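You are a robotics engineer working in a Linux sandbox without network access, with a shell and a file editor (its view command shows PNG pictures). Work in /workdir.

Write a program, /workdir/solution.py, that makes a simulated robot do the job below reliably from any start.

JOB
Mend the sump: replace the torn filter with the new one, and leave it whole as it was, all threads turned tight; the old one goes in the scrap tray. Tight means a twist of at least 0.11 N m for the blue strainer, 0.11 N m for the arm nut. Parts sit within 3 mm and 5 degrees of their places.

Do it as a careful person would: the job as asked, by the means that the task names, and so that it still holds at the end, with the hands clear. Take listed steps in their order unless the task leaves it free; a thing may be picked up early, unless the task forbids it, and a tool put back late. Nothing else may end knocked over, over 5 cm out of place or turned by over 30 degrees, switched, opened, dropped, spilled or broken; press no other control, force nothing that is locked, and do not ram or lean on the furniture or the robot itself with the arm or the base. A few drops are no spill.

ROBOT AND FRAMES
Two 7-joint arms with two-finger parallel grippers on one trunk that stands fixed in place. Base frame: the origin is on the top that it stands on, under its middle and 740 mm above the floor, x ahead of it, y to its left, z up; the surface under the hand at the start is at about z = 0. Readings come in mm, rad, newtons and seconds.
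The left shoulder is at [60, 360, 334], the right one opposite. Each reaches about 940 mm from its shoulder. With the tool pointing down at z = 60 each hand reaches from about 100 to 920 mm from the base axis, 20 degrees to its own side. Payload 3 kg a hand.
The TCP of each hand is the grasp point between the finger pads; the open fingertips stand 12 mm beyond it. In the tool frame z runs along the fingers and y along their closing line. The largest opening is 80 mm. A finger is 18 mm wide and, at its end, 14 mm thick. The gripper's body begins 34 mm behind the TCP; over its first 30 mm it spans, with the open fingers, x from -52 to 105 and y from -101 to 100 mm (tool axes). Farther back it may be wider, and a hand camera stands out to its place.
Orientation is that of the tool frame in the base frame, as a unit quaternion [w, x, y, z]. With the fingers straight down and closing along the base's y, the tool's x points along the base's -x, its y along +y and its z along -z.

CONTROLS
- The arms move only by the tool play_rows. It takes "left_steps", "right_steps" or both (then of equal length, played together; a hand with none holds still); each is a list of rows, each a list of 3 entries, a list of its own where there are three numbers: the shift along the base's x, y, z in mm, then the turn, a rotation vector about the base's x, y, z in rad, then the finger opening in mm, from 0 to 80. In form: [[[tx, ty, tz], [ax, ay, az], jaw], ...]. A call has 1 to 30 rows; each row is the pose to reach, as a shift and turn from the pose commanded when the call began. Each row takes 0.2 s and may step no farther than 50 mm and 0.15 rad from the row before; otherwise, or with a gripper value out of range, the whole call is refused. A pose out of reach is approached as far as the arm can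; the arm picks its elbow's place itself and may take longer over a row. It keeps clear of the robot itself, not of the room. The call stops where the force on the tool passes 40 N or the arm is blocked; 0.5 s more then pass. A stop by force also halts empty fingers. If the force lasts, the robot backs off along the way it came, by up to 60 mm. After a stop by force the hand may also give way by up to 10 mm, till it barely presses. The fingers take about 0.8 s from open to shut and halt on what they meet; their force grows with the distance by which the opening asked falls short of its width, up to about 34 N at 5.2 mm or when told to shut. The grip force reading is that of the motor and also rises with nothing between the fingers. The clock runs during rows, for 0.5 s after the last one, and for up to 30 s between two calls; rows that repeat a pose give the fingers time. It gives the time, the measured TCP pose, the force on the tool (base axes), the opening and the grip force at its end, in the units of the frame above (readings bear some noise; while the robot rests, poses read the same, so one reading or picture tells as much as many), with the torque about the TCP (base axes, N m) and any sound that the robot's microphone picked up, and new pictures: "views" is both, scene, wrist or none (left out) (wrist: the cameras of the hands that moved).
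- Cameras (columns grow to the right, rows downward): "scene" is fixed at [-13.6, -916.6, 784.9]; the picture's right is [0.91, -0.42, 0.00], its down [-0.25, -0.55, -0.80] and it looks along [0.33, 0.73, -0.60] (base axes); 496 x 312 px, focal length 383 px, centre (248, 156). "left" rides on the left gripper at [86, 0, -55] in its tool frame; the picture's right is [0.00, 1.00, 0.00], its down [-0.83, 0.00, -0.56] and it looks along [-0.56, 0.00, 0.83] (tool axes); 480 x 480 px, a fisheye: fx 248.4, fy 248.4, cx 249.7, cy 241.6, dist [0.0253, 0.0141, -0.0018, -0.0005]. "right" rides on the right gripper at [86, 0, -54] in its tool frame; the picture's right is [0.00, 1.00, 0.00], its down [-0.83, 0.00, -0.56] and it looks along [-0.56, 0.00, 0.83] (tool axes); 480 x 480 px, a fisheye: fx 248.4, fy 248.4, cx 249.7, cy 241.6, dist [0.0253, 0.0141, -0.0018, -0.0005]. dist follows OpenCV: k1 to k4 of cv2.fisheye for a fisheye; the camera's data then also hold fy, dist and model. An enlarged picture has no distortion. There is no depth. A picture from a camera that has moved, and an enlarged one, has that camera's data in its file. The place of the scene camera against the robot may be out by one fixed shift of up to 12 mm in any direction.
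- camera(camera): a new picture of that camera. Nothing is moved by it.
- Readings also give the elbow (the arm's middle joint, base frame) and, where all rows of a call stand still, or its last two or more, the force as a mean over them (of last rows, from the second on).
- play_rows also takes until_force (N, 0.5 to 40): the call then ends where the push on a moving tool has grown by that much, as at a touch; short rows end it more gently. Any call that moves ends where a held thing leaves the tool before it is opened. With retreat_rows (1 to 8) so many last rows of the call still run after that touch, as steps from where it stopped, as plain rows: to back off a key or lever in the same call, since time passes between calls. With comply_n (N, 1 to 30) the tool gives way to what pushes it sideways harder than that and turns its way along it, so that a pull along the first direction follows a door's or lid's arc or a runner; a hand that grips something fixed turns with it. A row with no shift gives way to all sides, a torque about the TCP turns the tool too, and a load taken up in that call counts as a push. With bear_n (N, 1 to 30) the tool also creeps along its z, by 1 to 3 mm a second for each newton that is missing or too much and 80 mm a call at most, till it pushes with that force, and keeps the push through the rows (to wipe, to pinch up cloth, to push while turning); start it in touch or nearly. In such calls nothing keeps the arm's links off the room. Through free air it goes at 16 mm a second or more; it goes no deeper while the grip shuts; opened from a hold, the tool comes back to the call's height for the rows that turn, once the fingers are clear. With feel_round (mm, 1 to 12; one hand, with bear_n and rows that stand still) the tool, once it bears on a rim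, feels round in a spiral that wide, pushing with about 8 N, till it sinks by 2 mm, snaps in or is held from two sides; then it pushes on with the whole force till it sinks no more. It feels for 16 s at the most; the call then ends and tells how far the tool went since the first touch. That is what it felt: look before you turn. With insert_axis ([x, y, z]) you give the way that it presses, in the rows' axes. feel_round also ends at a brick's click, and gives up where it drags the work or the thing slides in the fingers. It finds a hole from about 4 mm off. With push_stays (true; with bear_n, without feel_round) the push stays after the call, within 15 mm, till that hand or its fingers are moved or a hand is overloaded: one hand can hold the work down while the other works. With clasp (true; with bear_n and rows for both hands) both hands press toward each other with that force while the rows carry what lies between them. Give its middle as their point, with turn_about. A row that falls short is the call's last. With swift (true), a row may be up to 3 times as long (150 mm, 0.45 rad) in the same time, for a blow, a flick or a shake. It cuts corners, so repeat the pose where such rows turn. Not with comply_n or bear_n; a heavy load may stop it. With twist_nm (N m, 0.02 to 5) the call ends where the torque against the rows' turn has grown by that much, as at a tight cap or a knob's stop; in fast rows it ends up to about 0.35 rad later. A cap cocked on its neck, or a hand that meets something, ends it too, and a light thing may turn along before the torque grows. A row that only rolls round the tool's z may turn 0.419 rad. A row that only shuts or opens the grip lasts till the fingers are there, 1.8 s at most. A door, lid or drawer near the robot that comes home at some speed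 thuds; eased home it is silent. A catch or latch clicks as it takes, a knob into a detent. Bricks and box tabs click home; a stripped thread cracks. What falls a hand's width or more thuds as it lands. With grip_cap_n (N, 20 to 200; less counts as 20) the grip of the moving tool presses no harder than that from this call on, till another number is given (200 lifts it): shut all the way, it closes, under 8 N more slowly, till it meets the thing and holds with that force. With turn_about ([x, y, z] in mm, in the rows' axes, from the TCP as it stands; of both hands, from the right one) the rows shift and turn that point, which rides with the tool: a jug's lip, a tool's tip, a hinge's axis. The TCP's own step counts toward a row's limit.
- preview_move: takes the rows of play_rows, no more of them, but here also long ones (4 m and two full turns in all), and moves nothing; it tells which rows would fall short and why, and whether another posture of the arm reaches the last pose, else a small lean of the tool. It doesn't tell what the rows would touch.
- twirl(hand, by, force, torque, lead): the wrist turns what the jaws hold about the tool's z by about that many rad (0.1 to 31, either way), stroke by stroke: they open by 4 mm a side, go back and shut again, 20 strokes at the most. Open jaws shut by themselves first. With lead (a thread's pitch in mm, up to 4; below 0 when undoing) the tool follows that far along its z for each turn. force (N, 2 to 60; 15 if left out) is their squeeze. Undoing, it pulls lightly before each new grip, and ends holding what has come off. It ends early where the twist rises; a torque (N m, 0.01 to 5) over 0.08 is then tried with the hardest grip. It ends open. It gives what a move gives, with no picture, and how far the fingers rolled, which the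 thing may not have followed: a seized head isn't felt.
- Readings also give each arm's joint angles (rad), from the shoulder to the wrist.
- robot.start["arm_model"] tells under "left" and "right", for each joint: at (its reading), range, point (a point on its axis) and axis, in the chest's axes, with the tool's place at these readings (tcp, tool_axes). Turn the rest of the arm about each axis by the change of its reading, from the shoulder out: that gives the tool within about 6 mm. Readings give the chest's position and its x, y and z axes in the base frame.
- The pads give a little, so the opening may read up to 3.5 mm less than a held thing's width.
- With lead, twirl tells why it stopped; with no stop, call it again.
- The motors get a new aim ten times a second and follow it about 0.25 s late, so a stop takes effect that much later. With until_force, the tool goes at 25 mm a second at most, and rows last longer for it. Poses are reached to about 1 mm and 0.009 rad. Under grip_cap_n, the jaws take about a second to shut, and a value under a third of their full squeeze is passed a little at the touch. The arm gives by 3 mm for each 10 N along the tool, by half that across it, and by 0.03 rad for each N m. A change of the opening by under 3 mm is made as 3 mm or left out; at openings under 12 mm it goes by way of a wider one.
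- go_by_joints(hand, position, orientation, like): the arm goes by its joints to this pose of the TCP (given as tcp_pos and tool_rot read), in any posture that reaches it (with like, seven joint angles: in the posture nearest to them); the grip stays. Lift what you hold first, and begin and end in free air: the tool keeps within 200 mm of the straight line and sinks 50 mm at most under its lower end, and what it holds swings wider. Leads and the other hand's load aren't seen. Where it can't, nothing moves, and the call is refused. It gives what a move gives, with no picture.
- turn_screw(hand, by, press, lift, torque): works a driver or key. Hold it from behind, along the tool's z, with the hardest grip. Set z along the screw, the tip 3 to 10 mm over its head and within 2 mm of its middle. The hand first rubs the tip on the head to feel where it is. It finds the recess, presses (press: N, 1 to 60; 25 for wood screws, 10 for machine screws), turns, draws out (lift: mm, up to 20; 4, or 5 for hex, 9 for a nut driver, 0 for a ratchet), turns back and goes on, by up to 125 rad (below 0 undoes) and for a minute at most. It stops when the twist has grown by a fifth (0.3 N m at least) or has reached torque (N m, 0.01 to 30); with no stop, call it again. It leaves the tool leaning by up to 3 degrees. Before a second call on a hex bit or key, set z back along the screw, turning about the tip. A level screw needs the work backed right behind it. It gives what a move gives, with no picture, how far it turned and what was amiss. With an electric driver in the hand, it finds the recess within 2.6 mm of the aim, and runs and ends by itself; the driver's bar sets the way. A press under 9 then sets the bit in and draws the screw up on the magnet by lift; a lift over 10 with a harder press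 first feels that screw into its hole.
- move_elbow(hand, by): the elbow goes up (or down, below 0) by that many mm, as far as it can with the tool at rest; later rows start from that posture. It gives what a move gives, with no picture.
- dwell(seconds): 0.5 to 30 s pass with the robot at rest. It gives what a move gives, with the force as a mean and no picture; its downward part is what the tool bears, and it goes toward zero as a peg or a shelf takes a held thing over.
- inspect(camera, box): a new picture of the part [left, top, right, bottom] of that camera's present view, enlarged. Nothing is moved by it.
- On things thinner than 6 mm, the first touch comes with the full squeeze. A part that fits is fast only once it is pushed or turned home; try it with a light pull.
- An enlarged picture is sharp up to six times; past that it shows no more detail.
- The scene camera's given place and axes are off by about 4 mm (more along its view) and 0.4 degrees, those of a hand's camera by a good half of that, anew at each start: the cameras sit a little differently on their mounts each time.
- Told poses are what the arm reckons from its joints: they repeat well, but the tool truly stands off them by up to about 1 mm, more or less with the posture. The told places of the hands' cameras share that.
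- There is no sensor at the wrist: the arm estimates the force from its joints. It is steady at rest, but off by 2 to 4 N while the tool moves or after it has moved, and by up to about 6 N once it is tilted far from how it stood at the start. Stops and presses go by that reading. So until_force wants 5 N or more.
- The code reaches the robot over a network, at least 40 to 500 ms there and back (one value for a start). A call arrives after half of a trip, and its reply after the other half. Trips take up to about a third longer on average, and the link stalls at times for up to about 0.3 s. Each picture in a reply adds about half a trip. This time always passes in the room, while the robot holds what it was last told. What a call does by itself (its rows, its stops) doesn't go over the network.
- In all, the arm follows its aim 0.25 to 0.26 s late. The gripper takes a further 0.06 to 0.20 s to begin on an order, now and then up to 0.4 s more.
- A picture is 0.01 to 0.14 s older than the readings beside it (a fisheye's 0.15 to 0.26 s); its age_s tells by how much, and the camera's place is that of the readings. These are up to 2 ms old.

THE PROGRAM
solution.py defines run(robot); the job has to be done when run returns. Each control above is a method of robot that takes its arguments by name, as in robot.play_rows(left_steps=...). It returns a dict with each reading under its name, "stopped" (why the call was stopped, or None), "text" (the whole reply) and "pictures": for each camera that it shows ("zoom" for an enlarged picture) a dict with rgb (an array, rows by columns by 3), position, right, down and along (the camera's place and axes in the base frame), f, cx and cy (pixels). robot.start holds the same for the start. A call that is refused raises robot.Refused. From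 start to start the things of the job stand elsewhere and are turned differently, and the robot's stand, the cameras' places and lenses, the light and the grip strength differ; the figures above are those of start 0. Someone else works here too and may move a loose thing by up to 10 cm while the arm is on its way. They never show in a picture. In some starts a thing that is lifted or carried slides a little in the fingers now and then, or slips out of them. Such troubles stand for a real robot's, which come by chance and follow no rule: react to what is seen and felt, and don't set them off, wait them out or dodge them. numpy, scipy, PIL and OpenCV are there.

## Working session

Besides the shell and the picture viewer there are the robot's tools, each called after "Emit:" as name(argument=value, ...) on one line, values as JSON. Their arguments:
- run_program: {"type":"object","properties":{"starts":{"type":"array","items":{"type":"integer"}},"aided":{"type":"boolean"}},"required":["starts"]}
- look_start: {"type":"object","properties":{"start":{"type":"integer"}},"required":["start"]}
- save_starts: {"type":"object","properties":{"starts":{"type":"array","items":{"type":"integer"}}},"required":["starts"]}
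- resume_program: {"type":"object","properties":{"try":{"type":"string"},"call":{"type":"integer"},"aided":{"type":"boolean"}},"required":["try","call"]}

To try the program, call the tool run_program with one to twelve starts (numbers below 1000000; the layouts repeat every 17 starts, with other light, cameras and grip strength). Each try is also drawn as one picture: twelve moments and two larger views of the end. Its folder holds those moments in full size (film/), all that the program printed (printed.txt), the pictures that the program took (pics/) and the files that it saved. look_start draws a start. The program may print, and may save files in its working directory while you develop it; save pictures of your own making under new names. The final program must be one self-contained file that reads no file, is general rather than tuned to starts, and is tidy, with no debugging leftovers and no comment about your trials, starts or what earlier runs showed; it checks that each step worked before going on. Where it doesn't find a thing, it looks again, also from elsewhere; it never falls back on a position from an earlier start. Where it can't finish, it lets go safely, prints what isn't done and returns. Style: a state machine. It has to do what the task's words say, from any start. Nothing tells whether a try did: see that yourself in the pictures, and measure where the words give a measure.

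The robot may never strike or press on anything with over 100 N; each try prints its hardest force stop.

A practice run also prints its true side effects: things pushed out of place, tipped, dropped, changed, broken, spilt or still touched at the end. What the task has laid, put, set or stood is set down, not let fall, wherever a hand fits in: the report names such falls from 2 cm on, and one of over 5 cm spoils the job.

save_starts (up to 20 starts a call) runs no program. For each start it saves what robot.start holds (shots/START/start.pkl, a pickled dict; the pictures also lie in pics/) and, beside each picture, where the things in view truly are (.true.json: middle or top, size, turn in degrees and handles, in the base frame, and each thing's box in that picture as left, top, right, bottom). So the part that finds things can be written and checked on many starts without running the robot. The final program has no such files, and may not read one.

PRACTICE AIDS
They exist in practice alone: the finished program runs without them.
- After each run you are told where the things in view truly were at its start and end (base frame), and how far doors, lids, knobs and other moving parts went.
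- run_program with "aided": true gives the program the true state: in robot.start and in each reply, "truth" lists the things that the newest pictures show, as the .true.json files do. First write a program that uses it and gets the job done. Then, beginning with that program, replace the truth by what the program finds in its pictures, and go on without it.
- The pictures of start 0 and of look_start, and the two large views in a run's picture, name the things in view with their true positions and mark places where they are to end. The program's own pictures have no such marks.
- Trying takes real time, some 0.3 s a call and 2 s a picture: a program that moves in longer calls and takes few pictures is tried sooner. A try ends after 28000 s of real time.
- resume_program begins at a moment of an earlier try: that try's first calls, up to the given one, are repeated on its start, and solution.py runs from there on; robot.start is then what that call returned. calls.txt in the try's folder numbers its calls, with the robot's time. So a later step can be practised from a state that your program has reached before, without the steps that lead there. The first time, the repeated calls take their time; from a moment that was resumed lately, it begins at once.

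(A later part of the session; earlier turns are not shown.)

```bash
cd /workdir && cat src/g_fitter.py
```

```text
# ---------------------------------------------------------------------------------------------
# Taking, screwing and putting
# ---------------------------------------------------------------------------------------------

HAND_OVER = 0.45            # what setting a thing down for a better stance costs
MEETING_POINT = (340, 0, 450)   # where the hands pass a thing in the air
STOP_TWIST = 0.35           # N m; ends a stroke of the wrist
TIGHT = 0.11 + 0.07         # N m; what the job asks for, and a margin for the reading's noise
PROBES = [(radius * math.cos(angle), radius * math.sin(angle))      # offsets tried at a seat's rim
          for radius, count in ((0, 2), (1.6, 6), (3.2, 8))
          for angle in np.linspace(0, math.tau, count, endpoint=False)]


def most_upright(thing, grip):
    """The thing as upright as it can be set on the table from this grip."""
    tilts = np.arange(-55, 36)
    ups = -np.c_[np.sin(np.radians(tilts)), np.zeros(len(tilts)), np.cos(np.radians(tilts))]
    clear = ((hand_points(grip.opening) @ ups.T).min(0)
             > (apply(grip.pose, thing.shape.corners) @ ups.T).min(0) + 1.2)
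    uprightness = ups @ grip.pose[:3, 2]
    if thing.reversible or not thing.round:
        uprightness = abs(uprightness)
    tilt = tilts[np.argmax(uprightness + 10 * clear)]
    return thing.resting(tool_pose((0, 0, 0), 0, tilt) @ grip.pose)


class Fitter(Scout):
    def __init__(self, robot):
        super().__init__(robot)
        self.kept_free = []     # a place for handing things over

    # -- taking

    def doubt(self, thing):
        """Have the thing looked for anew, unless it is known to be in the sump."""
        if thing.fell or not thing.seated:
            thing.lose(thing.pose, fell=True)

    def stances(self, thing, where, grips, in_sump, slope=None):
        """For each arm and each of the grips, the best stance at where."""
        heights = self.bench.heights(thing, *(self.bench.in_sump() if in_sump else ()), slope=slope)
        return [self.bench.stance(arm, thing, grip, where, heights, in_sump)
                for arm in self.arms for grip in grips]

    def plan(self, thing, goal, in_sump):
        """The stance in which to take the thing, and the one for its goal if it must change hands."""
        grips = thing.grips_now()
        gives = None if goal is None else self.stances(thing, goal, grips, in_sump)
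        for slope in (None, *SLOPES):
            takes = self.stances(thing, thing.pose, grips, thing.seated, slope)
            if any(take.tool is not None for take in takes):
                break
        else:
            raise NoGrip(f"no hand can get at the {thing.name}")
        for take in takes:
            take.unsure = slope is not None
            take.cost += 0.3 * (not take.grip.for_sump) + thing.tipped(most_upright(thing, take.grip)) / 50
        gives = gives or takes
        take, give = min(zip(takes, gives), key=lambda pair: pair[0].cost + pair[1].cost)
        best_take, best_give = (min(options, key=lambda s: s.cost) for options in (takes, gives))
        if best_give.tool is None:
            self.bench.barred.clear()
            raise Trouble(f"no hand can get at the place for the {thing.name}")
        if take.cost + give.cost > best_take.cost + best_give.cost + HAND_OVER:
            return best_take, best_give
        return take, None

    def approach(self, thing, goal, in_sump):
        """Bring an open hand over the thing. Returns the plan for it."""
        upright = thing.is_upright()
        for _ in range(4):
            take, give = self.plan(thing, goal, in_sump)
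            arm, planned = take.arm, thing.pose
            arm.jaw = take.grip.opening
            if thing.seated:
                take.tool = arm.sump @ inverse(self.sump.pose) @ take.tool
                self.hover(take, 45)
                return take, give
            for height in (110, 40):
                self.hover(take, height)
                self.sight(arm, thing)
                if thing.is_upright() != upright:
                    raise Trouble(f"the {thing.name} doesn't lie as it seemed to")
                tool = thing.motion(planned, thing.pose) @ take.tool
                if gap(tool, take.tool) > 12 or angle_between(tool, take.tool) > 10:
                    break
            else:
                take.tool = tool
                return take, give
        raise Trouble(f"the {thing.name} doesn't stay where it was seen")

    def grasp(self, thing, take):
        """Come down round the thing and shut the fingers on it."""
        arm, z = take.arm, take.tool[2, 3]
        clear = math.inf if take.unsure else thing.shape.top(thing.pose) + 21
        arm.settle(lifted(take.tool, min(clear, arm.aim[2, 3]) - z))
        if arm.feel(z) and arm.tool[2, 3] > z + 2.5:
            raise Trouble(f"the fingers met something on their way down to the {thing.name}")
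        arm.shut_on(thing, take.grip)
        if take.grip.askew:
            view, turns = arm.photograph(), range(-60, 61, 15)
            starts = [about(arm.tool[:3, 3], flat(0, 0, 0, turn)) @ thing.pose for turn in turns]
            fits = [fit_edges([view], thing.shape, start) for start in starts]
            where = max(fits, key=lambda fit: fit[1])[0]
            arm.grip = replace(arm.grip, pose=inverse(arm.tool) @ where)
        elif not thing.seated:
            where, share = seen_in_hand(arm.photograph(), arm)
            if share < 0.35 or gap(where, arm.carried()) > 8:
                raise Trouble(f"the {thing.name} isn't between the fingers as it should be")

    def lift_out(self, arm):
        """Draw the held thing straight up, clear of what it stood in."""
        thing, z = arm.held, arm.aim[2, 3]
        rise = 12.0
        if thing.seated or thing.perched:
            rise = np.clip(self.sump.shape.top(self.sump.pose) + 8 - thing.pose[2, 3], 12, thing.entry + 40)
        if arm.feel(z + rise, force=20):
            arm.feel(z)
            raise Trouble(f"the {thing.name} doesn't come free")
        thing.lose(thing.pose)

    def fetch(self, thing, goal=None, in_sump=False):
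        """Get the thing into a hand that can take it to goal; returns that arm."""
        for _ in range(3):
            take, give = self.approach(thing, goal, in_sump)
            arm = take.arm
            try:
                self.grasp(thing, take)
            except Trouble:
                arm.held = None
                self.doubt(thing)
                raise
            if thing.seated and thing.pitch:
                self.unscrew(arm)
            self.lift_out(arm)
            if give is None:
                return arm
            self.set_down(arm, self.bench.spot(thing, thing.rests[0], [take, give], arm.aim[:3, 3]))
        raise Trouble(f"the {thing.name} can't be handed over")

    def nudge(self, thing):
        """Shift a thing that can't be gripped with the shut fingertips; it must then be found anew."""
        heights, planned = self.bench.heights(thing, slope=SLOPES[-1]), thing.pose
        for nudge in () if thing.seated else self.bench.nudges(thing, heights):
            stance = self.bench.nudge_stance(self.arms, nudge, heights)
            if stance.tool is not None:
                break
        else:
            self.bench.barred.clear()
            self.doubt(thing)
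            raise Trouble(f"not even a fingertip can shift the {thing.name}")
        arm, tool = stance.arm, stance.tool
        arm.jaw = 80
        self.hover(stance, 60)
        self.look(arm)
        if gap(thing.pose, planned) < 8:
            arm.open(0)
            touched = arm.feel(tool[2, 3] - nudge.depth, force=6, slow=40)
            start = lifted(arm.aim, -2.5 * touched)     # the arm's give makes that a push of some 8 N
            arm.play([start] * 2 + arm.path(start, pose(nudge.shift) @ start, 5), until_force=20)
            arm.feel(arm.aim[2, 3] + 40, force=12)
            arm.open(80)
            thing.lose(pose(nudge.shift / 2) @ thing.pose, fell=True)

    # -- holding

    def check_grip(self, arm):
        """See how the held thing sits in the fingers; it may have slid. Returns the view."""
        view, thing, before = self.look(arm), arm.held, arm.carried()
        where, share = seen_in_hand(view, arm)
        shift, turned = apply(where, thing.middle) - apply(before, thing.middle), angle_between(where, before)
        if share > 0.4:
            now = where if turned > 3 else pose(shift) @ before
            arm.grip = replace(arm.grip, pose=inverse(arm.tool) @ now)
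            if turned > 7 or np.linalg.norm(shift) > 8:
                raise Trouble(f"the {thing.name} has slid in the fingers")
        return view

    def withdraw(self, arm):
        """Open the fingers and draw them up clear of what they held."""
        if arm.opening > 3:
            arm.open(max(arm.jaw, arm.opening + 14))
        if arm.feel(arm.aim[2, 3] + 32, force=12):
            raise Trouble(f"the {arm.side} hand caught on something")

    # -- threads

    def stroke_yaws(self, arm, thing):
        """The tool's yaws between which it can turn the thing in the sump."""
        if thing.seat_yaws:
            return [yaw_of(arm.sump) + yaw for yaw in thing.seat_yaws]
        easy = arm.easy_yaw(apply(arm.sump, thing.seat[:3, 3]))
        return easy - 90, easy + 90

    def stroke_to(self, arm, thing, end):
        """The turn in degrees from the tool's yaw to the first (0) or last (1) yaw of a stroke."""
        yaws = self.stroke_yaws(arm, thing)
        return yaws[end] - np.mean(yaws) - wrapped(yaw_of(arm.aim) - np.mean(yaws))

    def new_grip(self, arm, thing, end):
        """Let go of a threaded part, turn to one end of the stroke and take it again."""
        grip = thing.grips[0]
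        self.note_sump(self.sump.pose)
        arm.open(grip.width + 12)
        arm.spin(self.stroke_to(arm, thing, end))
        arm.move(tool_pose((arm.sump @ thing.in_sump() @ inverse(grip.pose))[:3, 3], yaw_of(arm.aim)))
        arm.shut_on(thing, grip)

    def on_thread(self, arm):
        """Whether the held part withstands a light pull."""
        start = arm.aim
        if not arm.feel(start[2, 3] + 8, force=9):
            return False
        arm.move(start)
        return True

    def unscrew(self, arm):
        """Turn the held part back stroke by stroke, till it comes free."""
        thing = arm.held
        thing.fitted = False
        for _ in range(8 + 3 * round(thing.thread / thing.pitch)):
            stroke = self.stroke_to(arm, thing, 1)
            arm.spin(stroke)
            thing.undone = min(thing.undone + thing.pitch * stroke / 360, thing.thread)
            if not self.on_thread(arm):
                return
            self.new_grip(arm, thing, 0)
        raise Trouble(f"the {thing.name} doesn't come off its thread")

    def tighten(self, arm, thing, axis):
        """Turn the part on slowly, till the grip slips on it, and let go. Returns the twist that it bore.

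        No torque stop is used here: the wrist swings back after one, and may undo the part again.
        """
        self.new_grip(arm, thing, 1)
        arm.screw(-20, axis, 0, step=2.5)
        holding = arm.twist
        arm.open(thing.grips[0].width + 12)
        return holding - arm.twist

    def proves_tight(self, arm, thing, axis):
        """Whether the part bears the twist that the job asks for, twice running."""
        for _ in range(2):
            twist = self.tighten(arm, thing, axis)
            if twist < TIGHT:
                return False
        print(f"The {thing.name} is tight: it bore {twist:.2f} N m.")
        return True

    def screw_in(self, arm):
        """Turn the held part down its thread stroke by stroke, till it is tight."""
        thing = arm.held
        axis = apply(arm.sump, thing.seat[:3, 3])
        for _ in range(10 + 3 * round(thing.thread / thing.pitch)):
            turned = arm.screw(self.stroke_to(arm, thing, 0), axis, thing.pitch, twist_nm=STOP_TWIST)
            if not thing.seated and not self.on_thread(arm):
                thing.fell = True
                raise Trouble(f"the {thing.name} didn't take its thread")
            thing.seated, thing.undone = True, max(thing.undone + thing.pitch * turned / 360, 0.0)
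            if thing.undone < thing.pitch / 4 and self.proves_tight(arm, thing, axis):
                thing.undone = 0.0
                return
            self.new_grip(arm, thing, 1)
        raise Trouble(f"the {thing.name} doesn't turn tight")

    # -- putting

    def set_down(self, arm, where):
        """Set the held thing on the table or in the tray, and see how it has come to rest."""
        thing, level = arm.held, arm.held.shape.bottom(where)
        tool = self.bench.stance(arm, thing, arm.grip, where, self.bench.heights()).tool
        if tool is None:
            raise Trouble(f"the {arm.side} hand can't get the {thing.name} to its place")
        self.travel(arm, tool, tool)
        self.check_grip(arm)
        z = arm.tool[2, 3] + level - thing.shape.bottom(arm.carried())
        if self.bench.headroom(apply(lifted(tool, z - tool[2, 3]), arm.body()), self.bench.heights()) < -5:
            raise Trouble(f"the place for the {thing.name} is no longer free")
        if not arm.feel(z - 20, slow=30) or arm.tool[2, 3] > z + 10:
            self.bench.bare[disc(where[:3, 3], 40)] = False
            raise Trouble(f"the {thing.name} didn't come to stand")
        self.note_rest(thing, arm.carried(), level)
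        arm.open(arm.opening + 13)
        room = apply(arm.tool, arm.body())[:, 2].min() - level
        arm.feel(arm.aim[2, 3] - np.clip(room, 1, 4), force=5)      # strips off what clings to a pad
        self.withdraw(arm)
        self.travel(arm, lifted(tool, 60))
        self.sight(arm, thing)

    def note_rest(self, thing, where, level):
        """The thing is let go at where; it will settle upright unless it leans far."""
        thing.fell = lean_of(where) > 10
        x, y, _ = apply(where, thing.middle)
        thing.pose = where if thing.fell else flat(x, y, level, yaw_of(where))

    def put_aside(self, arm):
        """Set the held thing on a free spot, as upright as the grip allows."""
        rest = most_upright(arm.held, arm.grip)
        near = arm.aim[:3, 3] if arm.held.tipped(rest) < 14 else MIDDLE
        self.set_down(arm, self.bench.spot(arm.held, rest, [Stance(arm, arm.grip)], near, self.kept_free))

    def pass_over(self, giver, taker):
        """Pass the held thing to the other hand, which takes it from the far side; both end aloft."""
        thing = giver.held
        self.travel(giver, giver.aloft(0, 350))
        self.check_grip(giver)
        giver.move(tool_pose(MEETING_POINT, -90 * giver.mirror, 90))
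        self.straighten(taker)
        facing = tool_pose(MEETING_POINT, -90 * taker.mirror, 90)

        def awkwardness(grip):
            tool = giver.carried() @ inverse(grip.pose)
            return angle_between(tool, facing) + abs(abs(tool[2, 3] - giver.tool[2, 3]) - 110) / 10

        grip = min(thing.grips, key=awkwardness)
        taker.jaw, back = grip.opening, pose((0, 0, -70))
        taker.move(giver.carried() @ inverse(grip.pose) @ back)
        where, share, _ = fit_edges([taker.photograph()], thing.shape, giver.carried(), (), NEARLY_THERE,
                                    reaches=FROM_AFAR)
        tool = (where if share > 0.5 else giver.carried()) @ inverse(grip.pose)
        try:
            if taker.play(taker.path(taker.aim, tool, 5), until_force=7):
                raise Trouble(f"the fingers met something on their way to the {thing.name}")
            taker.shut_on(thing, grip)
        except Trouble:
            taker.open(grip.opening)
            taker.move(tool @ back, 20)
            raise
        giver.open(giver.grip.opening)
        giver.move(giver.aim @ back, 20)
        for arm in (giver, taker):
            arm.move(arm.aloft(0, 350))

    def line_up(self, arm, place):
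        """The tool pose that puts the held part at this place in the sump, by one picture of both."""
        view = self.check_grip(arm)
        sump, share, _ = self.fit_sump([view], arm.sump, arm.load(), freedom=NEARLY_LEVEL, reaches=FROM_NEAR)
        mouth = place[:3, 3] + [0, 0, arm.held.entry]
        error = (apply(sump, mouth) - apply(arm.sump, mouth)) * [1, 1, 0]
        if share < 0.4 or np.linalg.norm(error) > 4:
            error = np.zeros(3)
        return pose(error) @ arm.sump @ place @ inverse(arm.grip.pose)

    def insert(self, arm):
        """Lower the held part into its seat, or on to the start of its thread."""
        thing = arm.held
        yaw = thing.seat_yaws[0] if thing.seat_yaws else 0
        if thing.pitch:
            yaw = self.stroke_yaws(arm, thing)[1] - yaw_of(arm.sump)
        place, entry = lifted(thing.seat @ flat(0, 0, 0, yaw), thing.thread), thing.entry - thing.thread
        tool = arm.sump @ place @ inverse(arm.grip.pose)
        self.travel(arm, tool, tool)
        for x, y in PROBES:
            if x == y == 0:
                tool = self.line_up(arm, place)
            z = tool[2, 3]
            if arm.aim[2, 3] > z + entry + 12:
                arm.move(lifted(tool, arm.aim[2, 3] - z))
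                if arm.feel(z + entry + 5):
                    break
            arm.settle(pose((x, y, entry + 5)) @ tool)
            if arm.feel(z - 7) and abs(arm.tool[2, 3] - z) < 3:
                thing.undone = thing.thread
                return
            if arm.feel(z + entry + 5, force=15):
                break
        raise Trouble(f"the {thing.name} doesn't go into its seat")
```

```bash
cd /workdir && cat src/f_scout.py; cat src/z_dev.py
```

```text
# ---------------------------------------------------------------------------------------------
# Getting about and finding things
# ---------------------------------------------------------------------------------------------

def quality_needed(distance):
    """How well a fit must do to be taken for a thing, this far from where the thing is expected."""
    return 0.9 if distance < 6 else 1.28 if distance < 130 else 1.42


def perches(views, thing, others, near, tries=360, count=30):
    """Poses round near, however askew, in which the thing lies on the others and looks as the views do."""
    fields, heights = [edge_field(view, others) for view in views], relief(others)
    steps = np.arange(-132, 133, 6.0)
    places = np.stack(np.meshgrid(near[0] + steps, near[1] + steps), -1).reshape(-1, 2)
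    random, found = np.random.default_rng(), []
    for k in range(tries):
        askew = flat(0, 0, 0, random.uniform(0, 360)) @ pose(turn=random.normal(0, 0.3, 3))
        turned = thing.resting(askew @ thing.rests[k % len(thing.rests)])
        body = apply(turned, random.permutation(thing.cloud)[:100])
        levels = (heights[cells(places[:, None] + body[:, :2])] - body[:, 2]).max(1)
        shifts = np.concatenate([np.c_[places, np.maximum(levels - sunk, 0)] for sunk in (2, 16)])
        scores = sum(edge_scores(view, field, thing.shape, turned, shifts)
                     for view, field in zip(views, fields))
        found.append((scores.max(), pose(shifts[np.argmax(scores)]) @ turned))
    return [where for _, where in sorted(found, key=lambda entry: -entry[0])[:count]]


def find_askew(views, thing, others, near, guesses):
    """The pose, any way up, that explains most in the views, and the share of its edges that show."""
    def fit(start):
        where, share, _ = fit_edges(views, thing.shape, start, others, ANY_WAY, reaches=FROM_AFAR[3:])
        share *= not is_belied(views, thing, where, others)
        count = sum(len(shown_edges(view, thing.shape, where, others)[0]) for view in views)
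        return (share - 0.4) * math.sqrt(count), where, share

    fits = sorted(map(fit, guesses + perches(views, thing, others, near)), key=lambda entry: -entry[0])[:4]
    fits += [fit(where @ flip) for _, where, _ in fits for flip in thing.flips()]
    _, where, share = max(fits, key=lambda entry: entry[0])
    return where @ thing.flips()[1] if thing.reversible and lean_of(where) > 90 else where, share


class Scout:
    def __init__(self, robot):
        self.robot = robot
        self.things = make_things()
        self.sump, self.tray = self.things["sump"], self.things["scrap tray"]
        self.arms = [Arm(robot, "right", -115), Arm(robot, "left", 30)]
        self.bench = Bench(self.things, self.arms)

    # -- getting about

    def go(self, arm, target, then=None):
        """Take the tool to target or to just above it, from where it must be able to go on to then."""
        try:
            for way in self.bench.routes(arm, target):
                if arm.in_reach(way + ([] if then is None else arm.path(way[-1], then))):
                    arm.follow(way)
                    return
            raise NoWay(f"there is no clear way for the {arm.side} hand")
        except (NoWay, Bump):
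            self.bench.barred.append((arm, target if then is None else then))
            raise

    def straighten(self, arm):
        """Bring the hand aloft in front of its shoulder, with the elbow up."""
        if not arm.resting:
            self.go(arm, arm.aloft(0))
        if arm.is_twisted():
            self.bench.barred = [entry for entry in self.bench.barred if entry[0] is not arm]
        if arm.resting or arm.is_twisted():
            arm.resting = False
            arm.swing(0)

    def retire(self, arm):
        if not arm.resting:
            self.straighten(arm)
            arm.swing(arm.rest_bearing)
            arm.resting = True

    def travel(self, arm, target, then=None):
        """Like go, with the other arm out of the way."""
        for other in self.arms:
            if other is not arm:
                self.retire(other)
        if arm.resting or (arm.is_twisted() and not arm.held and gap(arm.aim, target) > 60):
            self.straighten(arm)
        self.go(arm, target, then)

    def hover(self, stance, height):
        """Bring the hand to about this height over a stance."""
        arm, target = stance.arm, lifted(stance.tool, height)
        self.travel(arm, target, stance.tool)
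        if stance.unsure and arm.feel(max(target[2, 3], LOOSE_HEIGHT + 30)):
            self.bench.barred.append((arm, stance.tool))
            raise Trouble(f"the {arm.side} hand met something on its way down")

    def visit(self, arm, tool):
        """Take the empty hand to a viewpoint. Returns whether there is a way to it."""
        if self.bench.is_barred(arm, tool):
            return False
        try:
            self.travel(arm, tool)
        except NoWay:
            return False
        return True

    def viewpoint(self, arm, point, roll, z):
        """A tool pose over the point, or as near to it as is easy for the arm."""
        bearing, distance = arm.bearing(point)
        bearing = arm.mirror * max(arm.mirror * bearing, -67)       # keeps the wrist off the middle post
        point = arm.at_bearing(bearing, np.clip(distance, 350, 660), z)
        return tool_pose(point, arm.easy_yaw(point) + roll * arm.mirror)

    def lookouts(self, arm):
        """High poses from which the hand's camera overlooks the table."""
        places = ((0, 360, 0), (-50, 430, -90), (-25, 520, -180), (35, 420, 35), (-65, 520, -65))
        return [tool_pose(arm.at_bearing(arm.mirror * bearing, distance, 380), arm.mirror * yaw)
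                for bearing, distance, yaw in places]

    def handiest(self, point):
        """The arm that looks at this point most easily; one that is out already goes first."""
        def cost(arm):
            tool = self.viewpoint(arm, point, 0, 230)
            return arm.strain(tool) + np.linalg.norm(tool[:2, 3] - point[:2]) / 100 + 0.5 * arm.resting

        return min(self.arms, key=cost)

    # -- the sump

    def sump_with_parts(self, *without):
        parts = [thing for thing in self.bench.in_sump() if thing not in (self.sump, *without)]
        return joined([(self.sump.shape, np.eye(4))] + [(part.shape, part.in_sump()) for part in parts])

    def note_sump(self, where):
        self.sump.pose = where
        for thing in self.things.values():
            if thing.seated:
                thing.pose = where @ thing.in_sump()

    def fit_sump(self, views, start, load=(), **options):
        """Fit the sump with the parts that are fast in it; the spray arm is free to turn."""
        spray_arm = self.things["spray arm"]
        fixed = [thing for thing in self.bench.in_sump() if thing is not spray_arm]
        others = self.bench.placed(*fixed) + list(load)
        return fit_edges(views, self.sump_with_parts(spray_arm), start, others, **options)

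    def measure_sump(self, arm):
        """Look at the sump from all round, to learn its pose and how this arm's camera sits."""
        views, fits, guess = [], [], self.sump.pose
        for roll in (90, 30, -30, -90):
            self.travel(arm, self.viewpoint(arm, guess[:3, 3], roll, 230))
            views.append(arm.photograph())
        for start in (guess, guess @ flat(0, 0, 0, 180)):
            self.note_sump(start)
            fits.append(self.fit_sump(views, start, mount=arm.mount, reaches=FROM_AFAR))
        where, share, mount = max(fits, key=lambda fit: fit[1])
        if share < 0.68:
            self.sump.pose = None
            raise Trouble("the sump doesn't look as it should")
        arm.sump, arm.mount = where, mount
        self.note_sump(where)
        for view in views:
            view.remount(mount)
            self.study(view, arm)

    # -- loose things

    def in_tray(self, where, thing):
        if self.tray.pose is None:
            return False
        x, y, _ = apply(inverse(self.tray.pose) @ where, thing.middle)
        return abs(x) < 60 and abs(y) < 50

    def locate(self, views, thing, near, span, load=(), any_way_up=False):
        """Search the table within span of near for the thing. Returns whether it was found."""
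        before = thing.last if thing.pose is None else thing.pose
        search = Search(views, thing, self.bench.placed(thing) + list(load), self.tray.shape)
        rests = thing.rests if any_way_up or thing.fell else [thing.rest_near(before)]
        fits = [fit for rest in rests for fit in search.on_table(near, span, rest)]
        if thing.pose is not None:
            fits += [search.judge(thing.pose), search.judge(thing.pose, reaches=FROM_AFAR)]
        found = []
        for quality, where in fits:
            distance = math.inf if before is None else gap(where, before)
            if thing.fell:
                distance = max(distance, 10)
            elif before is not None and abs(lean_of(where) - lean_of(before)) > 20:
                quality, distance = quality - 0.15, max(distance, 10)
            if quality > quality_needed(distance) and self.bench.may_lie_at(thing, where):
                turned = 0 if before is None else angle_between(thing.motion(before, where), np.eye(4))
                found.append((quality - turned / 3600, where))
        if found:
            where = max(found, key=lambda fit: fit[0])[1]
            level = TRAY_FLOOR * (thing is not self.tray and self.in_tray(where, thing))
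            thing.pose, thing.perched = lifted(where, level - thing.shape.bottom(where)), False
        return bool(found)

    def confirm(self, view, thing):
        """Whether the view shows the thing where it is thought to be. A perched one's pose is bettered."""
        others, reaches = self.bench.placed(thing), (6, 5, 4, 3, 2.5)
        where, share, _ = fit_edges([view], thing.shape, thing.pose, others, NEARLY_THERE, reaches=reaches)
        if share < 0.5 or gap(where, thing.pose) > 5 or is_belied([view], thing, where, others):
            return False
        if thing.perched:
            thing.pose = where
        return True

    def study(self, view, arm):
        """Note what the view shows of bare table, of missing things and of things that were moved."""
        self.bench.note_table(view)
        if self.sump.pose is None:
            whole = Thing("whole sump", self.sump_with_parts(), "any")
            if self.locate([view], whole, view.eye, 600):
                self.note_sump(whole.pose)
        for thing in list(self.things.values())[::-1]:
            if thing is self.sump or thing is arm.held or thing.seated:
                continue
            if thing.pose is not None:
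                if is_gone(view, thing, view.hidden_by(self.bench.placed(thing) + arm.load())):
                    self.locate([view], thing, thing.pose[:3, 3], 130, arm.load())
            elif thing.last is None or not self.locate([view], thing, thing.last[:3, 3], 250, arm.load()):
                self.locate([view], thing, view.eye, 600, arm.load())

    def look(self, arm):
        view = arm.photograph()
        self.study(view, arm)
        return view

    def examine(self, thing, near, least_share=0.68):
        """Look round near from up to three sides. Returns whether it is then known how the thing lies."""
        arm, views = self.handiest(near[:3, 3]), []
        for roll in (0, 90, -90):
            unsure = thing.fell or thing.pose is None
            if unsure and self.visit(arm, self.viewpoint(arm, near[:3, 3], roll, 250)):
                views.append(self.look(arm))
        if not (thing.fell and views):
            return thing.pose is not None
        if self.locate(views, thing, near[:3, 3], 200) and self.bench.lies_free(thing):
            thing.fell = False
            return True
        seat = self.sump.pose @ lifted(thing.seat, thing.thread)
        guesses = [seat] if thing.pose is None else [seat, thing.pose]
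        where, share = find_askew(views, thing, self.bench.placed(thing), near[:3, 3], guesses)
        if share < least_share or not self.bench.may_lie_at(thing, where):
            thing.pose = None
            return False
        turned = angle_between(thing.motion(seat, where), np.eye(4))
        x, y, z = apply(where, thing.middle) - apply(seat, thing.middle)
        thing.seated = math.hypot(x, y) < 3 and -thing.thread - 5 < z < 5 and turned < 6
        thing.pose, thing.perched = where, not thing.seated
        thing.undone = np.clip(thing.thread + z, 0, thing.thread)
        self.note_sump(self.sump.pose)
        return True

    def find(self, thing):
        """Look for the thing where it was last, then from high over the table, then on other things."""
        if thing.last is not None and self.examine(thing, thing.last):
            return
        for arm in self.arms:
            for lookout in self.lookouts(arm):
                if self.visit(arm, lookout):
                    self.look(arm)
                if thing.pose is not None and self.examine(thing, thing.pose):
                    return
        hosts = [other.pose for other in self.things.values() if other.pose is not None and other.radius > 70]
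        if not (thing.fell and any(self.examine(thing, near, 0.56) for near in [thing.last] + hosts[::-1])):
            raise Trouble(f"the {thing.name} is nowhere to be seen")

    def sight(self, arm, thing):
        """Find a loose thing anew from close by; it may have been moved."""
        view = self.look(arm)
        if thing.perched:
            found = self.confirm(view, thing)
        else:
            found = (self.locate([view], thing, thing.pose[:3, 3], 160, arm.load(), any_way_up=True)
                     and (not thing.fell or self.bench.lies_free(thing)))
        if not found:
            thing.lose(thing.pose, fell=thing is not self.tray)
            raise Trouble(f"the {thing.name} isn't where it was")
        thing.fell = False


# ======================= dev layer (not part of the final program) =======================
import pickle, os, traceback, time, sys, builtins
DEV = dict(n=0, clock=0.0, job=None, state=None, truth=None, log=None, visits=None)
def dlog(*a):
    DEV['log'].write(f"[{DEV['n']:3d} {DEV['clock']:6.1f}] " + ' '.join(str(x) for x in a) + '\n'); DEV['log'].flush()
def dpose(T):
    if T is None: return 'None'
    return '(%.1f %.1f %.1f y%.1f l%.1f)' % (*T[:3, 3], yaw_of(T), lean_of(T))
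def dtool(T): return '(%.1f %.1f %.1f y%.1f l%.1f)' % (*T[:3, 3], yaw_of(T), 180 - lean_of(T)) if T is not None else 'None'
class Proxy:
    def __init__(s, r): s.r = r; s.start = r.start; s.Refused = r.Refused
    def __getattr__(s, name):
        f = getattr(s.r, name)
        def call(**kw):
            DEV['n'] += 1
            try: rep = f(**kw)
            except Exception as e:
                dlog(name, 'REFUSED', e); raise
            DEV['clock'] = rep.get('clock', DEV['clock'])
            if 'truth' in rep and rep.get('pictures'): DEV['truth'] = rep['truth']
            h = 'left' if 'left_steps' in kw or kw.get('hand') == 'left' else 'right'
            extra = [x[:230] for x in rep['text'].split('\n') if not x.startswith(('left_', 'right_', 'clock', 'chest', 'stops so', 'head pan')) and 'joints allow' not in x]
            if h + '_tcp_pos' in rep and name != 'camera':
                q = rep[h + '_tool_rot']; T = pose(rep[h + '_tcp_pos'], Rotation.from_quat([*q[1:], q[0]]).as_rotvec())
                opts = {k: v for k, v in kw.items() if not k.endswith('_steps') and k not in ('position', 'orientation', 'like', 'hand')}
                dlog('   ', sys._getframe(2 if name == 'play_rows' else 1).f_code.co_name, h[0], len(kw.get(h + '_steps', [])), opts or '', dtool(T), 'F', rep.get(h + '_mean force', rep[h + '_force']), 'Tz', rep[h + '_wrist_torque'][2], 'o', rep[h + '_opening'], 'J', [round(x, 1) for x in rep[h + '_joint angles']], extra or '')
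            elif name != 'camera' and 'every row is in reach' not in rep['text']: dlog('   ', name, extra)
            return rep
        return call
def dtruth():
    t = DEV['truth']
    return {x['name']: x for x in (t['things'] if isinstance(t, dict) else t or []) if 'centre' in x}
def dtrue(name):
    t = dtruth().get(name)
    return f"TRUE {t['centre']} y{t['yaw']} t{t.get('tilt')} {t.get('foot_top_z')}" if t else ''
_photo = Arm.photograph
def photograph(self):
    v = _photo(self); job = DEV['job']; f = sys._getframe(1); names = []
    while f and len(names) < 3:
        if f.f_code.co_name not in ('g', 'look'): names.append(f.f_code.co_name)
        f = f.f_back
    pickle.dump(dict(picture=v.picture, tool=v.tool, opening=self.opening, white=self.white, mount=self.mount, side=self.side, truth=dtruth(), state=DEV['state'], who=names[0], callers=names,
                     poses={k: t.pose for k, t in job.things.items()}, last={k: t.last for k, t in job.things.items()}, undone={k: t.undone for k, t in job.things.items()},
                     seated=[k for k, t in job.things.items() if t.seated], held=self.held and self.held.name, grip=self.grip and self.grip.pose, sump=self.sump),
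                open(f"v{DEV['n']:03d}.pkl", 'wb'))
    held = self.held and self.held.name
    dlog('  photo', '<'.join(names), *([held, 'believed', dpose(self.carried()), dtrue(held)] if held else []))
    return v
Arm.photograph = photograph
def dshow(x):
    if isinstance(x, Thing): return x.name + ':' + dpose(x.pose)
    if isinstance(x, Arm): return x.side
    if isinstance(x, Stance): return f'<{x.arm.side} {dtool(x.tool)} {x.cost:.2f}>'
    if isinstance(x, np.ndarray): return dpose(x) if x.shape == (4, 4) else str(np.round(x, 1))
    if isinstance(x, (list, tuple)): return '[' + ', '.join(dshow(y) for y in x) + ']'
    if isinstance(x, float): return '%.2f' % x
    return '.' if isinstance(x, (View, Shape)) else str(x)
def traced(cls, name):
    f = getattr(cls, name)
    def g(self, *a, **k):
        t0 = time.process_time(); r = f(self, *a, **k)
        names = [x.name for x in a if isinstance(x, Thing)] if name.startswith(('sight', 'find', 'locate', 'confirm', 'examine')) else []
        dlog(' ', name, dshow(a), '->', dshow(r), '%.1fs' % (time.process_time() - t0), *[dtrue(n) for n in names])
        return r
    setattr(cls, name, g)
for _c, _names in ((Job, 'plan sight locate fit_sump fetch set_down insert seen_in_hand line_up unscrew screw_in tighten confirm examine'), (Bench, 'spot')):
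    for _n in _names.split():
        if hasattr(_c, _n): traced(_c, _n)
_sih = seen_in_hand
def seen_in_hand(view, arm):
    r = _sih(view, arm); dlog('  seen_in_hand', dshow(r)); return r
DYN = 'pose last fell perched seated undone fitted'.split()
def dsave(job, state, thing):
    d = dict(state=state.name, thing=thing and thing.name, n=DEV['n'], things={k: {a: getattr(t, a) for a in DYN} for k, t in job.things.items()}, bare=np.packbits(job.bench.bare),
             job={k: v for k, v in job.__dict__.items() if k in ('kept_free', 'checked')},
             arms=[{k: (v.name if isinstance(v, Thing) else v.__dict__ if isinstance(v, Grip) else v) for k, v in a.__dict__.items() if k not in ('robot', 'play')} for a in job.arms])
    pickle.dump(d, open(f"state{DEV['n']:03d}.pkl", 'wb'))
_work = Job.work
def work(self, state, thing):
    DEV['state'] = state.name + ' ' + (thing.name if thing else ''); dsave(self, state, thing); dlog('STATE', DEV['state'])
    return _work(self, state, thing)
Job.work = work
_init, _next, _run = Job.__init__, Job.next_state, run
def init(job, robot):
    _init(job, robot); DEV['job'] = job
    if RESUME:
        d = pickle.load(open(RESUME, 'rb')); DEV['n'] = d['n']; job.__dict__.update(d['job'])
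        job.bench.bare = np.unpackbits(d['bare'])[:job.bench.bare.size].reshape(job.bench.bare.shape).astype(bool)
        job.bench.wall = GRID[job.bench.bare.sum(1) > 20, 0, 0].max(initial=0.0)
        for k, x in d['things'].items(): job.things[k].__dict__.update(x)
        for a, x in zip(job.arms, d['arms']):
            a.__dict__.update(x); a.held = job.things.get(a.held); a.grip = a.grip and Grip(**a.grip)
        DEV['first'] = State[d['state']], job.things.get(d['thing'])
    if HOOK: exec(open(HOOK).read(), dict(globals(), job=job, robot=robot))
Job.__init__ = init
Job.next_state = lambda job: DEV.pop('first', None) or _next(job)
def run(robot):
    DEV['log'] = open('log.txt', 'w')
    robot = Proxy(robot)
    if RESUME:
        s0 = pickle.load(open('/workdir/shots/0/start.pkl', 'rb')); robot.start = dict(s0, **{k: v for k, v in robot.start.items() if k != 'pictures'})
    said = Counter()
    def say(*a):
        dlog('PRINT', *a); said[a] += 1
        if said[a] <= 2: builtins.print(f"@{DEV['n']} {DEV['state']}:", ' '.join(a)[:110])
    globals()['print'] = say
    try: _run(robot)
    except SystemExit: pass
    except Exception:
        dlog(traceback.format_exc()); print('CRASH', traceback.format_exc().strip().split('\n')[-1][:200])
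```

```bash
cd /workdir && cat src/c_vision.py
```

```text
# ---------------------------------------------------------------------------------------------
# Seeing
# ---------------------------------------------------------------------------------------------

ON_A_TOP = np.array([50, 50, 1e-3, 1e-5, 1e-5, 1.0])    # how free a pose is: shifts, then turns
SLIDING = np.array([3, 0.7, 5, 0.003, 0.003, 0.02])
PIVOTING = np.array([5, 0.7, 5, 0.01, 0.2, 0.02])
NEARLY_LEVEL = np.array([5, 5, 2, 0.005, 0.005, 0.02])
NEARLY_THERE = np.array([5, 5, 3, 0.01, 0.01, 0.03])
ANY_WAY = np.array([10, 10, 10, 0.2, 0.2, 0.2])
MOUNT_PLAY = np.array([2.5, 2.5, 2.5, 0.006, 0.006, 0.006])
FROM_AFAR = (18, 14, 12, 10, 8, 6, 4, 3, 2.5)           # how many pixels off an edge is sought, step by step
FROM_NEAR = (4, 3, 2.5)


def told_pose(picture):
    """The camera's pose as the robot tells it."""
    columns = np.column_stack([picture[key] for key in ("right", "down", "along", "position")])
    return np.r_[columns, [[0, 0, 0, 1]]]


def white_of(picture):
    """The log colour of the gripper's white body, which every picture shows at its foot."""
    return np.median(np.log(picture["rgb"][-30:-4, 190:310].reshape(-1, 3) + 4.0), axis=0)


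def colour_masks(rgb, white):
    """Masks of the colours that matter."""
    red, green, blue = np.moveaxis(np.log(cv2.GaussianBlur(rgb, (0, 0), 1.0) + 4) - white, -1, 0)
    warm, yellow = red - green, green - blue
    masks = {"green": (warm < -0.115) & (yellow > -0.03) & (yellow - warm > 0.19),
             "red": (warm > 0.55) & (yellow < 0.35),
             "blue": (warm < -0.1) & (yellow < -0.15)}
    masks["plain"] = ~np.any(list(masks.values()), axis=0)
    masks["dark"] = masks["plain"] & (red + green + blue < -0.9)
    masks["any"] = ~masks["green"]
    masks["brown"] = (warm > 0.2) & (yellow > 0.38)
    return {name: mask.astype(np.float32) for name, mask in masks.items()}


class View:
    """A picture that this arm's camera has just taken."""

    def __init__(self, picture, arm):
        self.picture, self.tool = picture, arm.tool
        self.told = told_pose(picture)
        self.remount(arm.mount)
        rgb = picture["rgb"].astype(np.float32)
        self.log = np.log(cv2.GaussianBlur(rgb, (0, 0), 0.7) + 8)
        self.usable = self.free_of_hand(rgb, arm.opening)
        self.colours = colour_masks(rgb, arm.white)

    def remount(self, mount):
        """Take the camera to sit off its told place by mount."""
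        self.camera = self.told @ mount
        self.to_camera = inverse(self.camera)
        self.eye = self.camera[:3, 3]

    def pixels(self, local):
        """Where points that are given in the camera's axes show in the fisheye picture."""
        lens = self.picture
        side = np.hypot(local[..., 0], local[..., 1]) + 1e-9
        angle = np.minimum(np.arctan2(side, local[..., 2]), 1.7)
        scale = angle * np.polyval([*lens["dist"][::-1], 1.0], angle ** 2) / side
        return np.stack([lens["cx"] + lens["f"] * scale * local[..., 0],
                         lens["cy"] + lens["fy"] * scale * local[..., 1]], -1)

    def project(self, points):
        return self.pixels(apply(self.to_camera, points))

    def read(self, image, pixels):
        """The image's values at these pixels; zero outside of it."""
        grid = pixels.astype(np.float32).reshape(-1, pixels.shape[-2], 2)
        values = cv2.remap(image, grid, None, cv2.INTER_LINEAR)
        return values.reshape(pixels.shape[:-1] + image.shape[2:])

    def paint(self, image, solids, where, value=1):
        for solid in solids:
            hull = cv2.convexHull(self.project(apply(where, solid.skin)).astype(np.float32))
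            cv2.fillConvexPoly(image, np.round(hull * 8).astype(np.int32), value, shift=3)
        return image

    def free_of_hand(self, rgb, opening):
        """One where the picture shows the room: inside the lens's circle, and not the gripper."""
        rows, columns = np.indices(rgb.shape[:2])
        inside = np.hypot(columns - self.picture["cx"], rows - self.picture["cy"]) < 276
        usable = inside.astype(np.float32)
        usable[:2] = usable[-2:] = usable[:, :2] = usable[:, -2:] = 0
        self.paint(usable, finger_solids(opening), self.tool, 0.0)
        brow = self.project(apply(self.tool, [(19, y, -32) for y in range(-120, 121, 10)]))
        below = np.r_[brow, [[2 * rgb.shape[1], 2 * rgb.shape[0]], [-rgb.shape[1], 2 * rgb.shape[0]]]]
        cv2.fillPoly(usable, [np.round(below).astype(np.int32)], 0.0)
        return usable

    def shows(self, points, others):
        """Which of the points are in the picture, with none of these (shape, pose) pairs before them."""
        shown = self.read(self.usable, self.project(points)) > 0.99
        for shape, where in others:
            back = inverse(where)
            shown &= ~shape.hides(apply(back, points), apply(back, self.eye))
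        return shown

    def hidden_by(self, others):
        """The usable part of the picture, without what these (shape, pose) pairs cover."""
        covered = np.zeros_like(self.usable)
        for shape, where in others:
            self.paint(covered, shape.solids, where)
        return self.usable * (1 - cv2.dilate(covered, np.ones((5, 5))))


def shown_edges(view, shape, where, others):
    """The shape's edge points that the view shows, and their normals in the picture."""
    points, directions = shape.edges(apply(inverse(where), view.eye))
    world = apply(where, points)
    pixels, keep = view.project(world), view.shows(world, [(shape, where), *others])
    tangents = view.project(apply(where, points + directions)) - pixels
    tangents /= np.linalg.norm(tangents, axis=1)[:, None] + 1e-9
    return points[keep], pixels[keep], np.c_[-tangents[:, 1], tangents[:, 0]][keep]


def nearest_edges(view, pixels, normals, reach):
    """How far along each normal the picture's likeliest edge lies, and how strong it is."""
    steps = np.arange(-reach - 1, reach + 1.01, 0.5)
    line = pixels[:, None] + steps[:, None] * normals[:, None]
    sideways = (normals[:, ::-1] * [1, -1])[:, None]
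    profile = sum(view.read(view.log, line + k * sideways) for k in (-1, 0, 1)) / 3
    slope = profile[:, 2:] - profile[:, :-2]
    shade = slope.mean(-1, keepdims=True)
    strength = np.sqrt(shade[..., 0] ** 2 + 3 * ((slope - shade) ** 2).sum(-1))
    before, middle, after = strength[:, :-2], strength[:, 1:-1], strength[:, 2:]
    peaks = (middle >= before) & (middle > after) & (view.read(view.usable, line)[:, 2:-2] > 0.99)
    best = np.argmax(peaks * np.sqrt(middle) * np.exp(-(steps[2:-2] / reach) ** 2), axis=1)
    before, middle, after, peaks = (a[np.arange(len(best)), best]
                                    for a in (before, middle, after, peaks))
    fine = 0.25 * (after - before) / np.maximum(2 * middle - before - after, 1e-6)
    return steps[2:-2][best] + np.clip(fine, -0.25, 0.25), middle * peaks


def fit_edges(views, shape, start, others=(), freedom=ON_A_TOP, axes=None, mount=None,
              reaches=(8, 6, 4, 3, 2.5, 2.5)):
    """Move the shape till its edges lie on those in the views; with a mount, fit the camera's too.

    Returns the pose, the share of the shown edges that it explains, and the mount.
    """
    spread = freedom if mount is None else np.r_[freedom, MOUNT_PLAY]
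    axes = pose(apply(start, shape.corners.mean(0))) if axes is None else axes
    change, share = np.zeros(len(spread)), 0.0

    def place(values):
        if mount is not None:
            for view in views:
                view.remount(mount @ pose(values[6:9], values[9:]))
        return axes @ pose(values[:3], values[3:6]) @ inverse(axes) @ start

    for reach in reaches:
        where = place(change)
        shown = [(view, *shown_edges(view, shape, where, others)) for view in views]
        shown = [entry for entry in shown if len(entry[1]) >= 12]
        if not shown:
            return where, 0.0, mount
        found = [nearest_edges(view, pixels, normals, reach) for view, _, pixels, normals in shown]
        offsets, strengths = (np.concatenate(values) for values in zip(*found))

        def moved(values):
            there = place(values)
            return np.concatenate([((view.project(apply(there, points)) - pixels) * normals).sum(1)
                                   for view, points, pixels, normals in shown])

        slopes = np.column_stack([moved(change + step) * 100 for step in np.diag(spread / 100)])
        step, misses = np.zeros(len(spread)), offsets
        for width in (reach, reach / 2, reach / 3, reach / 4):
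            weights = np.minimum(strengths / 0.06, 1) ** 2 / (1 + (misses / width) ** 2) ** 2
            step = np.linalg.solve(slopes.T @ (weights[:, None] * slopes) + np.eye(len(spread)),
                                   slopes.T @ (weights * offsets) - change / spread)
            misses = offsets - slopes @ step
        change = change + step * spread
        share = float(np.mean((abs(misses) < 1.0) & (strengths > 0.025)))
    where = place(change)
    return where, share, None if mount is None else mount @ pose(change[6:9], change[9:])


def seen_in_hand(view, arm):
    """The held thing's pose as the view shows it, and the share of its edges that show there."""
    thing, believed = arm.held, arm.carried()

    def merit(fit):
        return fit[1] - 0.014 * np.linalg.norm(apply(fit[0], thing.middle) - apply(believed, thing.middle))

    def best_fit(slips, freedom):
        starts = [arm.tool @ pose((0, 0, sunk), (0, turned, 0)) @ arm.grip.pose for sunk, turned in slips]
        return max((fit_edges([view], thing.shape, start, (), freedom, arm.tool, reaches=reaches)[:2]
                    for start in starts for reaches in (FROM_NEAR, FROM_AFAR[2:])), key=merit)

    slid = best_fit([(sunk, 0) for sunk in (0, 4, 8, -5)], SLIDING)
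    pivoted = best_fit([(3, turned) for turned in (0, 0.25, -0.25, 0.55, -0.55)], PIVOTING)
    has_pivoted = pivoted[1] > max(slid[1] + 0.1, 0.62) and angle_between(pivoted[0], believed) > 5
    return pivoted if has_pivoted else slid


def edge_field(view, others):
    """The cosine and sine of twice the angle of the picture's edges; faint for those of the others."""
    across, down = (cv2.Sobel(view.log, -1, *order, scale=1 / 8) for order in ((1, 0), (0, 1)))
    xx, yy, xy = (across ** 2).mean(-1), (down ** 2).mean(-1), (across * down).mean(-1)
    weight = np.ones_like(xx)
    for shape, where in others:
        for pixel in shown_edges(view, shape, where, others)[1]:
            cv2.circle(weight, np.round(pixel).astype(int), 3, 0.3, -1)
    weight *= view.usable / (xx + yy + 0.025 ** 2)
    return cv2.GaussianBlur(np.dstack([weight * (xx - yy), weight * 2 * xy]), (0, 0), 3)


def edge_scores(view, field, shape, where, shifts):
    """How well the shape's edges lie on those of the edge field, after each of these shifts."""
    points, _, normals = shown_edges(view, shape, pose(shifts.mean(0)) @ where, ())
    if len(points) < 12:
        return np.zeros(len(shifts))
    every = 1 + len(points) // 50
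    x, y = normals[::every].T
    seen = view.read(field, view.project(shifts[:, None] + apply(where, points[::every])))
    return (seen * np.c_[x * x - y * y, 2 * x * y]).sum(-1).mean(-1)


def outline_score(view, shape, where, usable, colour):
    """Near one if this colour fills the shape's outline in the picture and stops there."""
    if view.read(usable, view.project(apply(where, shape.corners))).mean() < 0.45:
        return None
    own = view.paint(np.zeros(usable.shape, np.uint8), shape.solids, where)
    left, top, width, height = cv2.boundingRect(own)
    box = np.s_[max(top - 8, 0):top + height + 8, max(left - 8, 0):left + width + 8]
    own, usable, mask = own[box], usable[box], view.colours[colour][box]
    halo = (cv2.dilate(own, np.ones((13, 13))) - cv2.dilate(own, np.ones((3, 3)))) * usable
    inside = own * usable
    if min(inside.sum(), halo.sum()) < 30:
        return None
    return float((mask * inside).sum() / inside.sum() - (mask * halo).sum() / halo.sum())


def is_belied(views, thing, where, others):
    """Whether the thing's dark marks, which show from above only, speak against this pose."""
    if not thing.leans and where[2, 2] < 0.2:
        return True
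    if not thing.marks or abs(where[2, 2]) < 0.7:
        return False
    upright, darkness = where[2, 2] > 0, []
    marks = apply(where if upright else where @ thing.flips()[2], thing.marks)
    for view in views:
        dark, light = view.read(view.log, view.project(marks)).mean(-1)
        darkness += list((light - dark)[view.shows(marks[0], others) & view.shows(marks[1], others)])
    return len(darkness) > 2 and (np.median(darkness) > 0.1) != upright


def is_gone(view, thing, usable):
    """Whether the view shows bare table where the thing should be."""
    inside = view.paint(np.zeros_like(usable), thing.shape.solids, thing.pose) * usable
    return (view.colours["green"] * inside).sum() > max(60, 0.35 * inside.sum())


def likely_places(view, thing, rest, usable, near, span, count=3, cell=4.0):
    """Poses within span of near where a plan of the picture looks like the thing resting so."""
    half = int((thing.radius + 40) / cell)
    axis = np.arange(-int(span / cell) - half, int(span / cell) + half + 1) * cell
    xs, ys = np.meshgrid(near[0] + axis, near[1] + axis)
    pixels = view.project(np.stack([xs, ys, np.full_like(xs, apply(rest, thing.middle)[2])], -1))
    seen = view.read(usable, pixels)
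    plan = view.read(view.colours[thing.colour], pixels) * seen + 0.4 * (1 - seen)
    yaws = [0] if thing.spins(rest) else range(0, 180, 6 if thing.radius > 100 else 15)
    responses = []
    for yaw in yaws:
        own = np.zeros((2 * half + 1, 2 * half + 1), np.float32)
        for solid in thing.shape.solids:
            corners = apply(flat(0, 0, 0, yaw) @ rest, solid.corners)[:, :2] / cell + half
            cv2.fillConvexPoly(own, cv2.convexHull(np.round(corners).astype(np.int32)), 1.0)
        halo = cv2.dilate(own, np.ones((13, 13))) - cv2.dilate(own, np.ones((5, 5)))
        responses.append(cv2.matchTemplate(plan, own / own.sum() - halo / halo.sum(), cv2.TM_CCORR))
    responses = np.array(responses)
    best = responses.max(0)
    peaks = np.argwhere((best == ndimage.maximum_filter(best, 9)) & (best > 0.25))
    peaks = sorted(peaks, key=lambda peak: -best[tuple(peak)])[:count]
    return [flat(xs[r + half, c + half], ys[r + half, c + half], 0,
                 yaws[int(np.argmax(responses[:, r, c]))]) @ rest for r, c in peaks]


class Search:
    """The search for a thing in some views, among other things that may hide it."""

    def __init__(self, views, thing, others, backdrop=None):
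        self.views, self.thing, self.others = views, thing, others
        hiding = [other for other in others if other[0] is not backdrop]
        self.usable = [view.hidden_by(hiding) for view in views]

    def outline(self, where, colour=None):
        """The outline score, as a mean over the views that show the thing at where."""
        scores = [outline_score(view, self.thing.shape, where, usable, colour or self.thing.colour)
                  for view, usable in zip(self.views, self.usable)]
        return np.mean([score for score in scores if score is not None] or [0.0])

    def turned(self, where, degrees):
        return about(apply(where, self.thing.middle), flat(0, 0, 0, degrees)) @ where

    def slide(self, where, steps=(10, 5, 2.5)):
        """Shift and turn the thing on its top to the best outline score. Returns that and the pose."""
        score = self.outline(where)
        for step in steps:
            for _ in range(12):
                trials = [flat(x, y) @ where for x, y in ((step, 0), (-step, 0), (0, step), (0, -step))]
                if not self.thing.spins(where):
                    turn = math.degrees(step / self.thing.radius)
                    trials += [self.turned(where, turn), self.turned(where, -turn)]
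                scores = [self.outline(trial) for trial in trials]
                if max(scores) <= score + 1e-4:
                    break
                score, where = max(scores), trials[int(np.argmax(scores))]
        return score, where

    def is_miscoloured(self, where):
        """Whether the colour at where is wrong for the thing: the nut is dark, and one filter is stained."""
        if "filter" in self.thing.name:
            return (self.outline(where, "brown") > 0.12) != ("torn" in self.thing.name)
        return self.thing.name == "arm nut" and self.outline(where, "dark") < 0.4

    def judge(self, start, **options):
        """Fit the thing's edges. Returns how well it then fits, 2 at best, and its pose."""
        where, share, _ = fit_edges(self.views, self.thing.shape, start, self.others, **options)
        if share < 0.4 or self.is_miscoloured(where) or is_belied(self.views, self.thing, where, self.others):
            return 0.0, where
        return share + self.outline(where), where

    def on_table(self, near, span, rest):
        """(quality, pose) for the places within span of near where the thing may be resting so."""
        guesses = [self.slide(guess) for view, usable in zip(self.views, self.usable)
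                   for guess in likely_places(view, self.thing, rest, usable, near, span)]
        turns = [0] if self.thing.spins(rest) else range(0, 360, 45 if self.thing.radius < 50 else 180)
        found, tried = [], []
        for score, guess in sorted(guesses, key=lambda entry: -entry[0]):
            middle = apply(guess, self.thing.middle)
            if score > 0.45 and all(np.linalg.norm(middle - other) > 20 for other in tried):
                tried.append(middle)
                found += [self.judge(self.slide(self.turned(guess, turn), (2.5,))[1]) for turn in turns]
        return found
```

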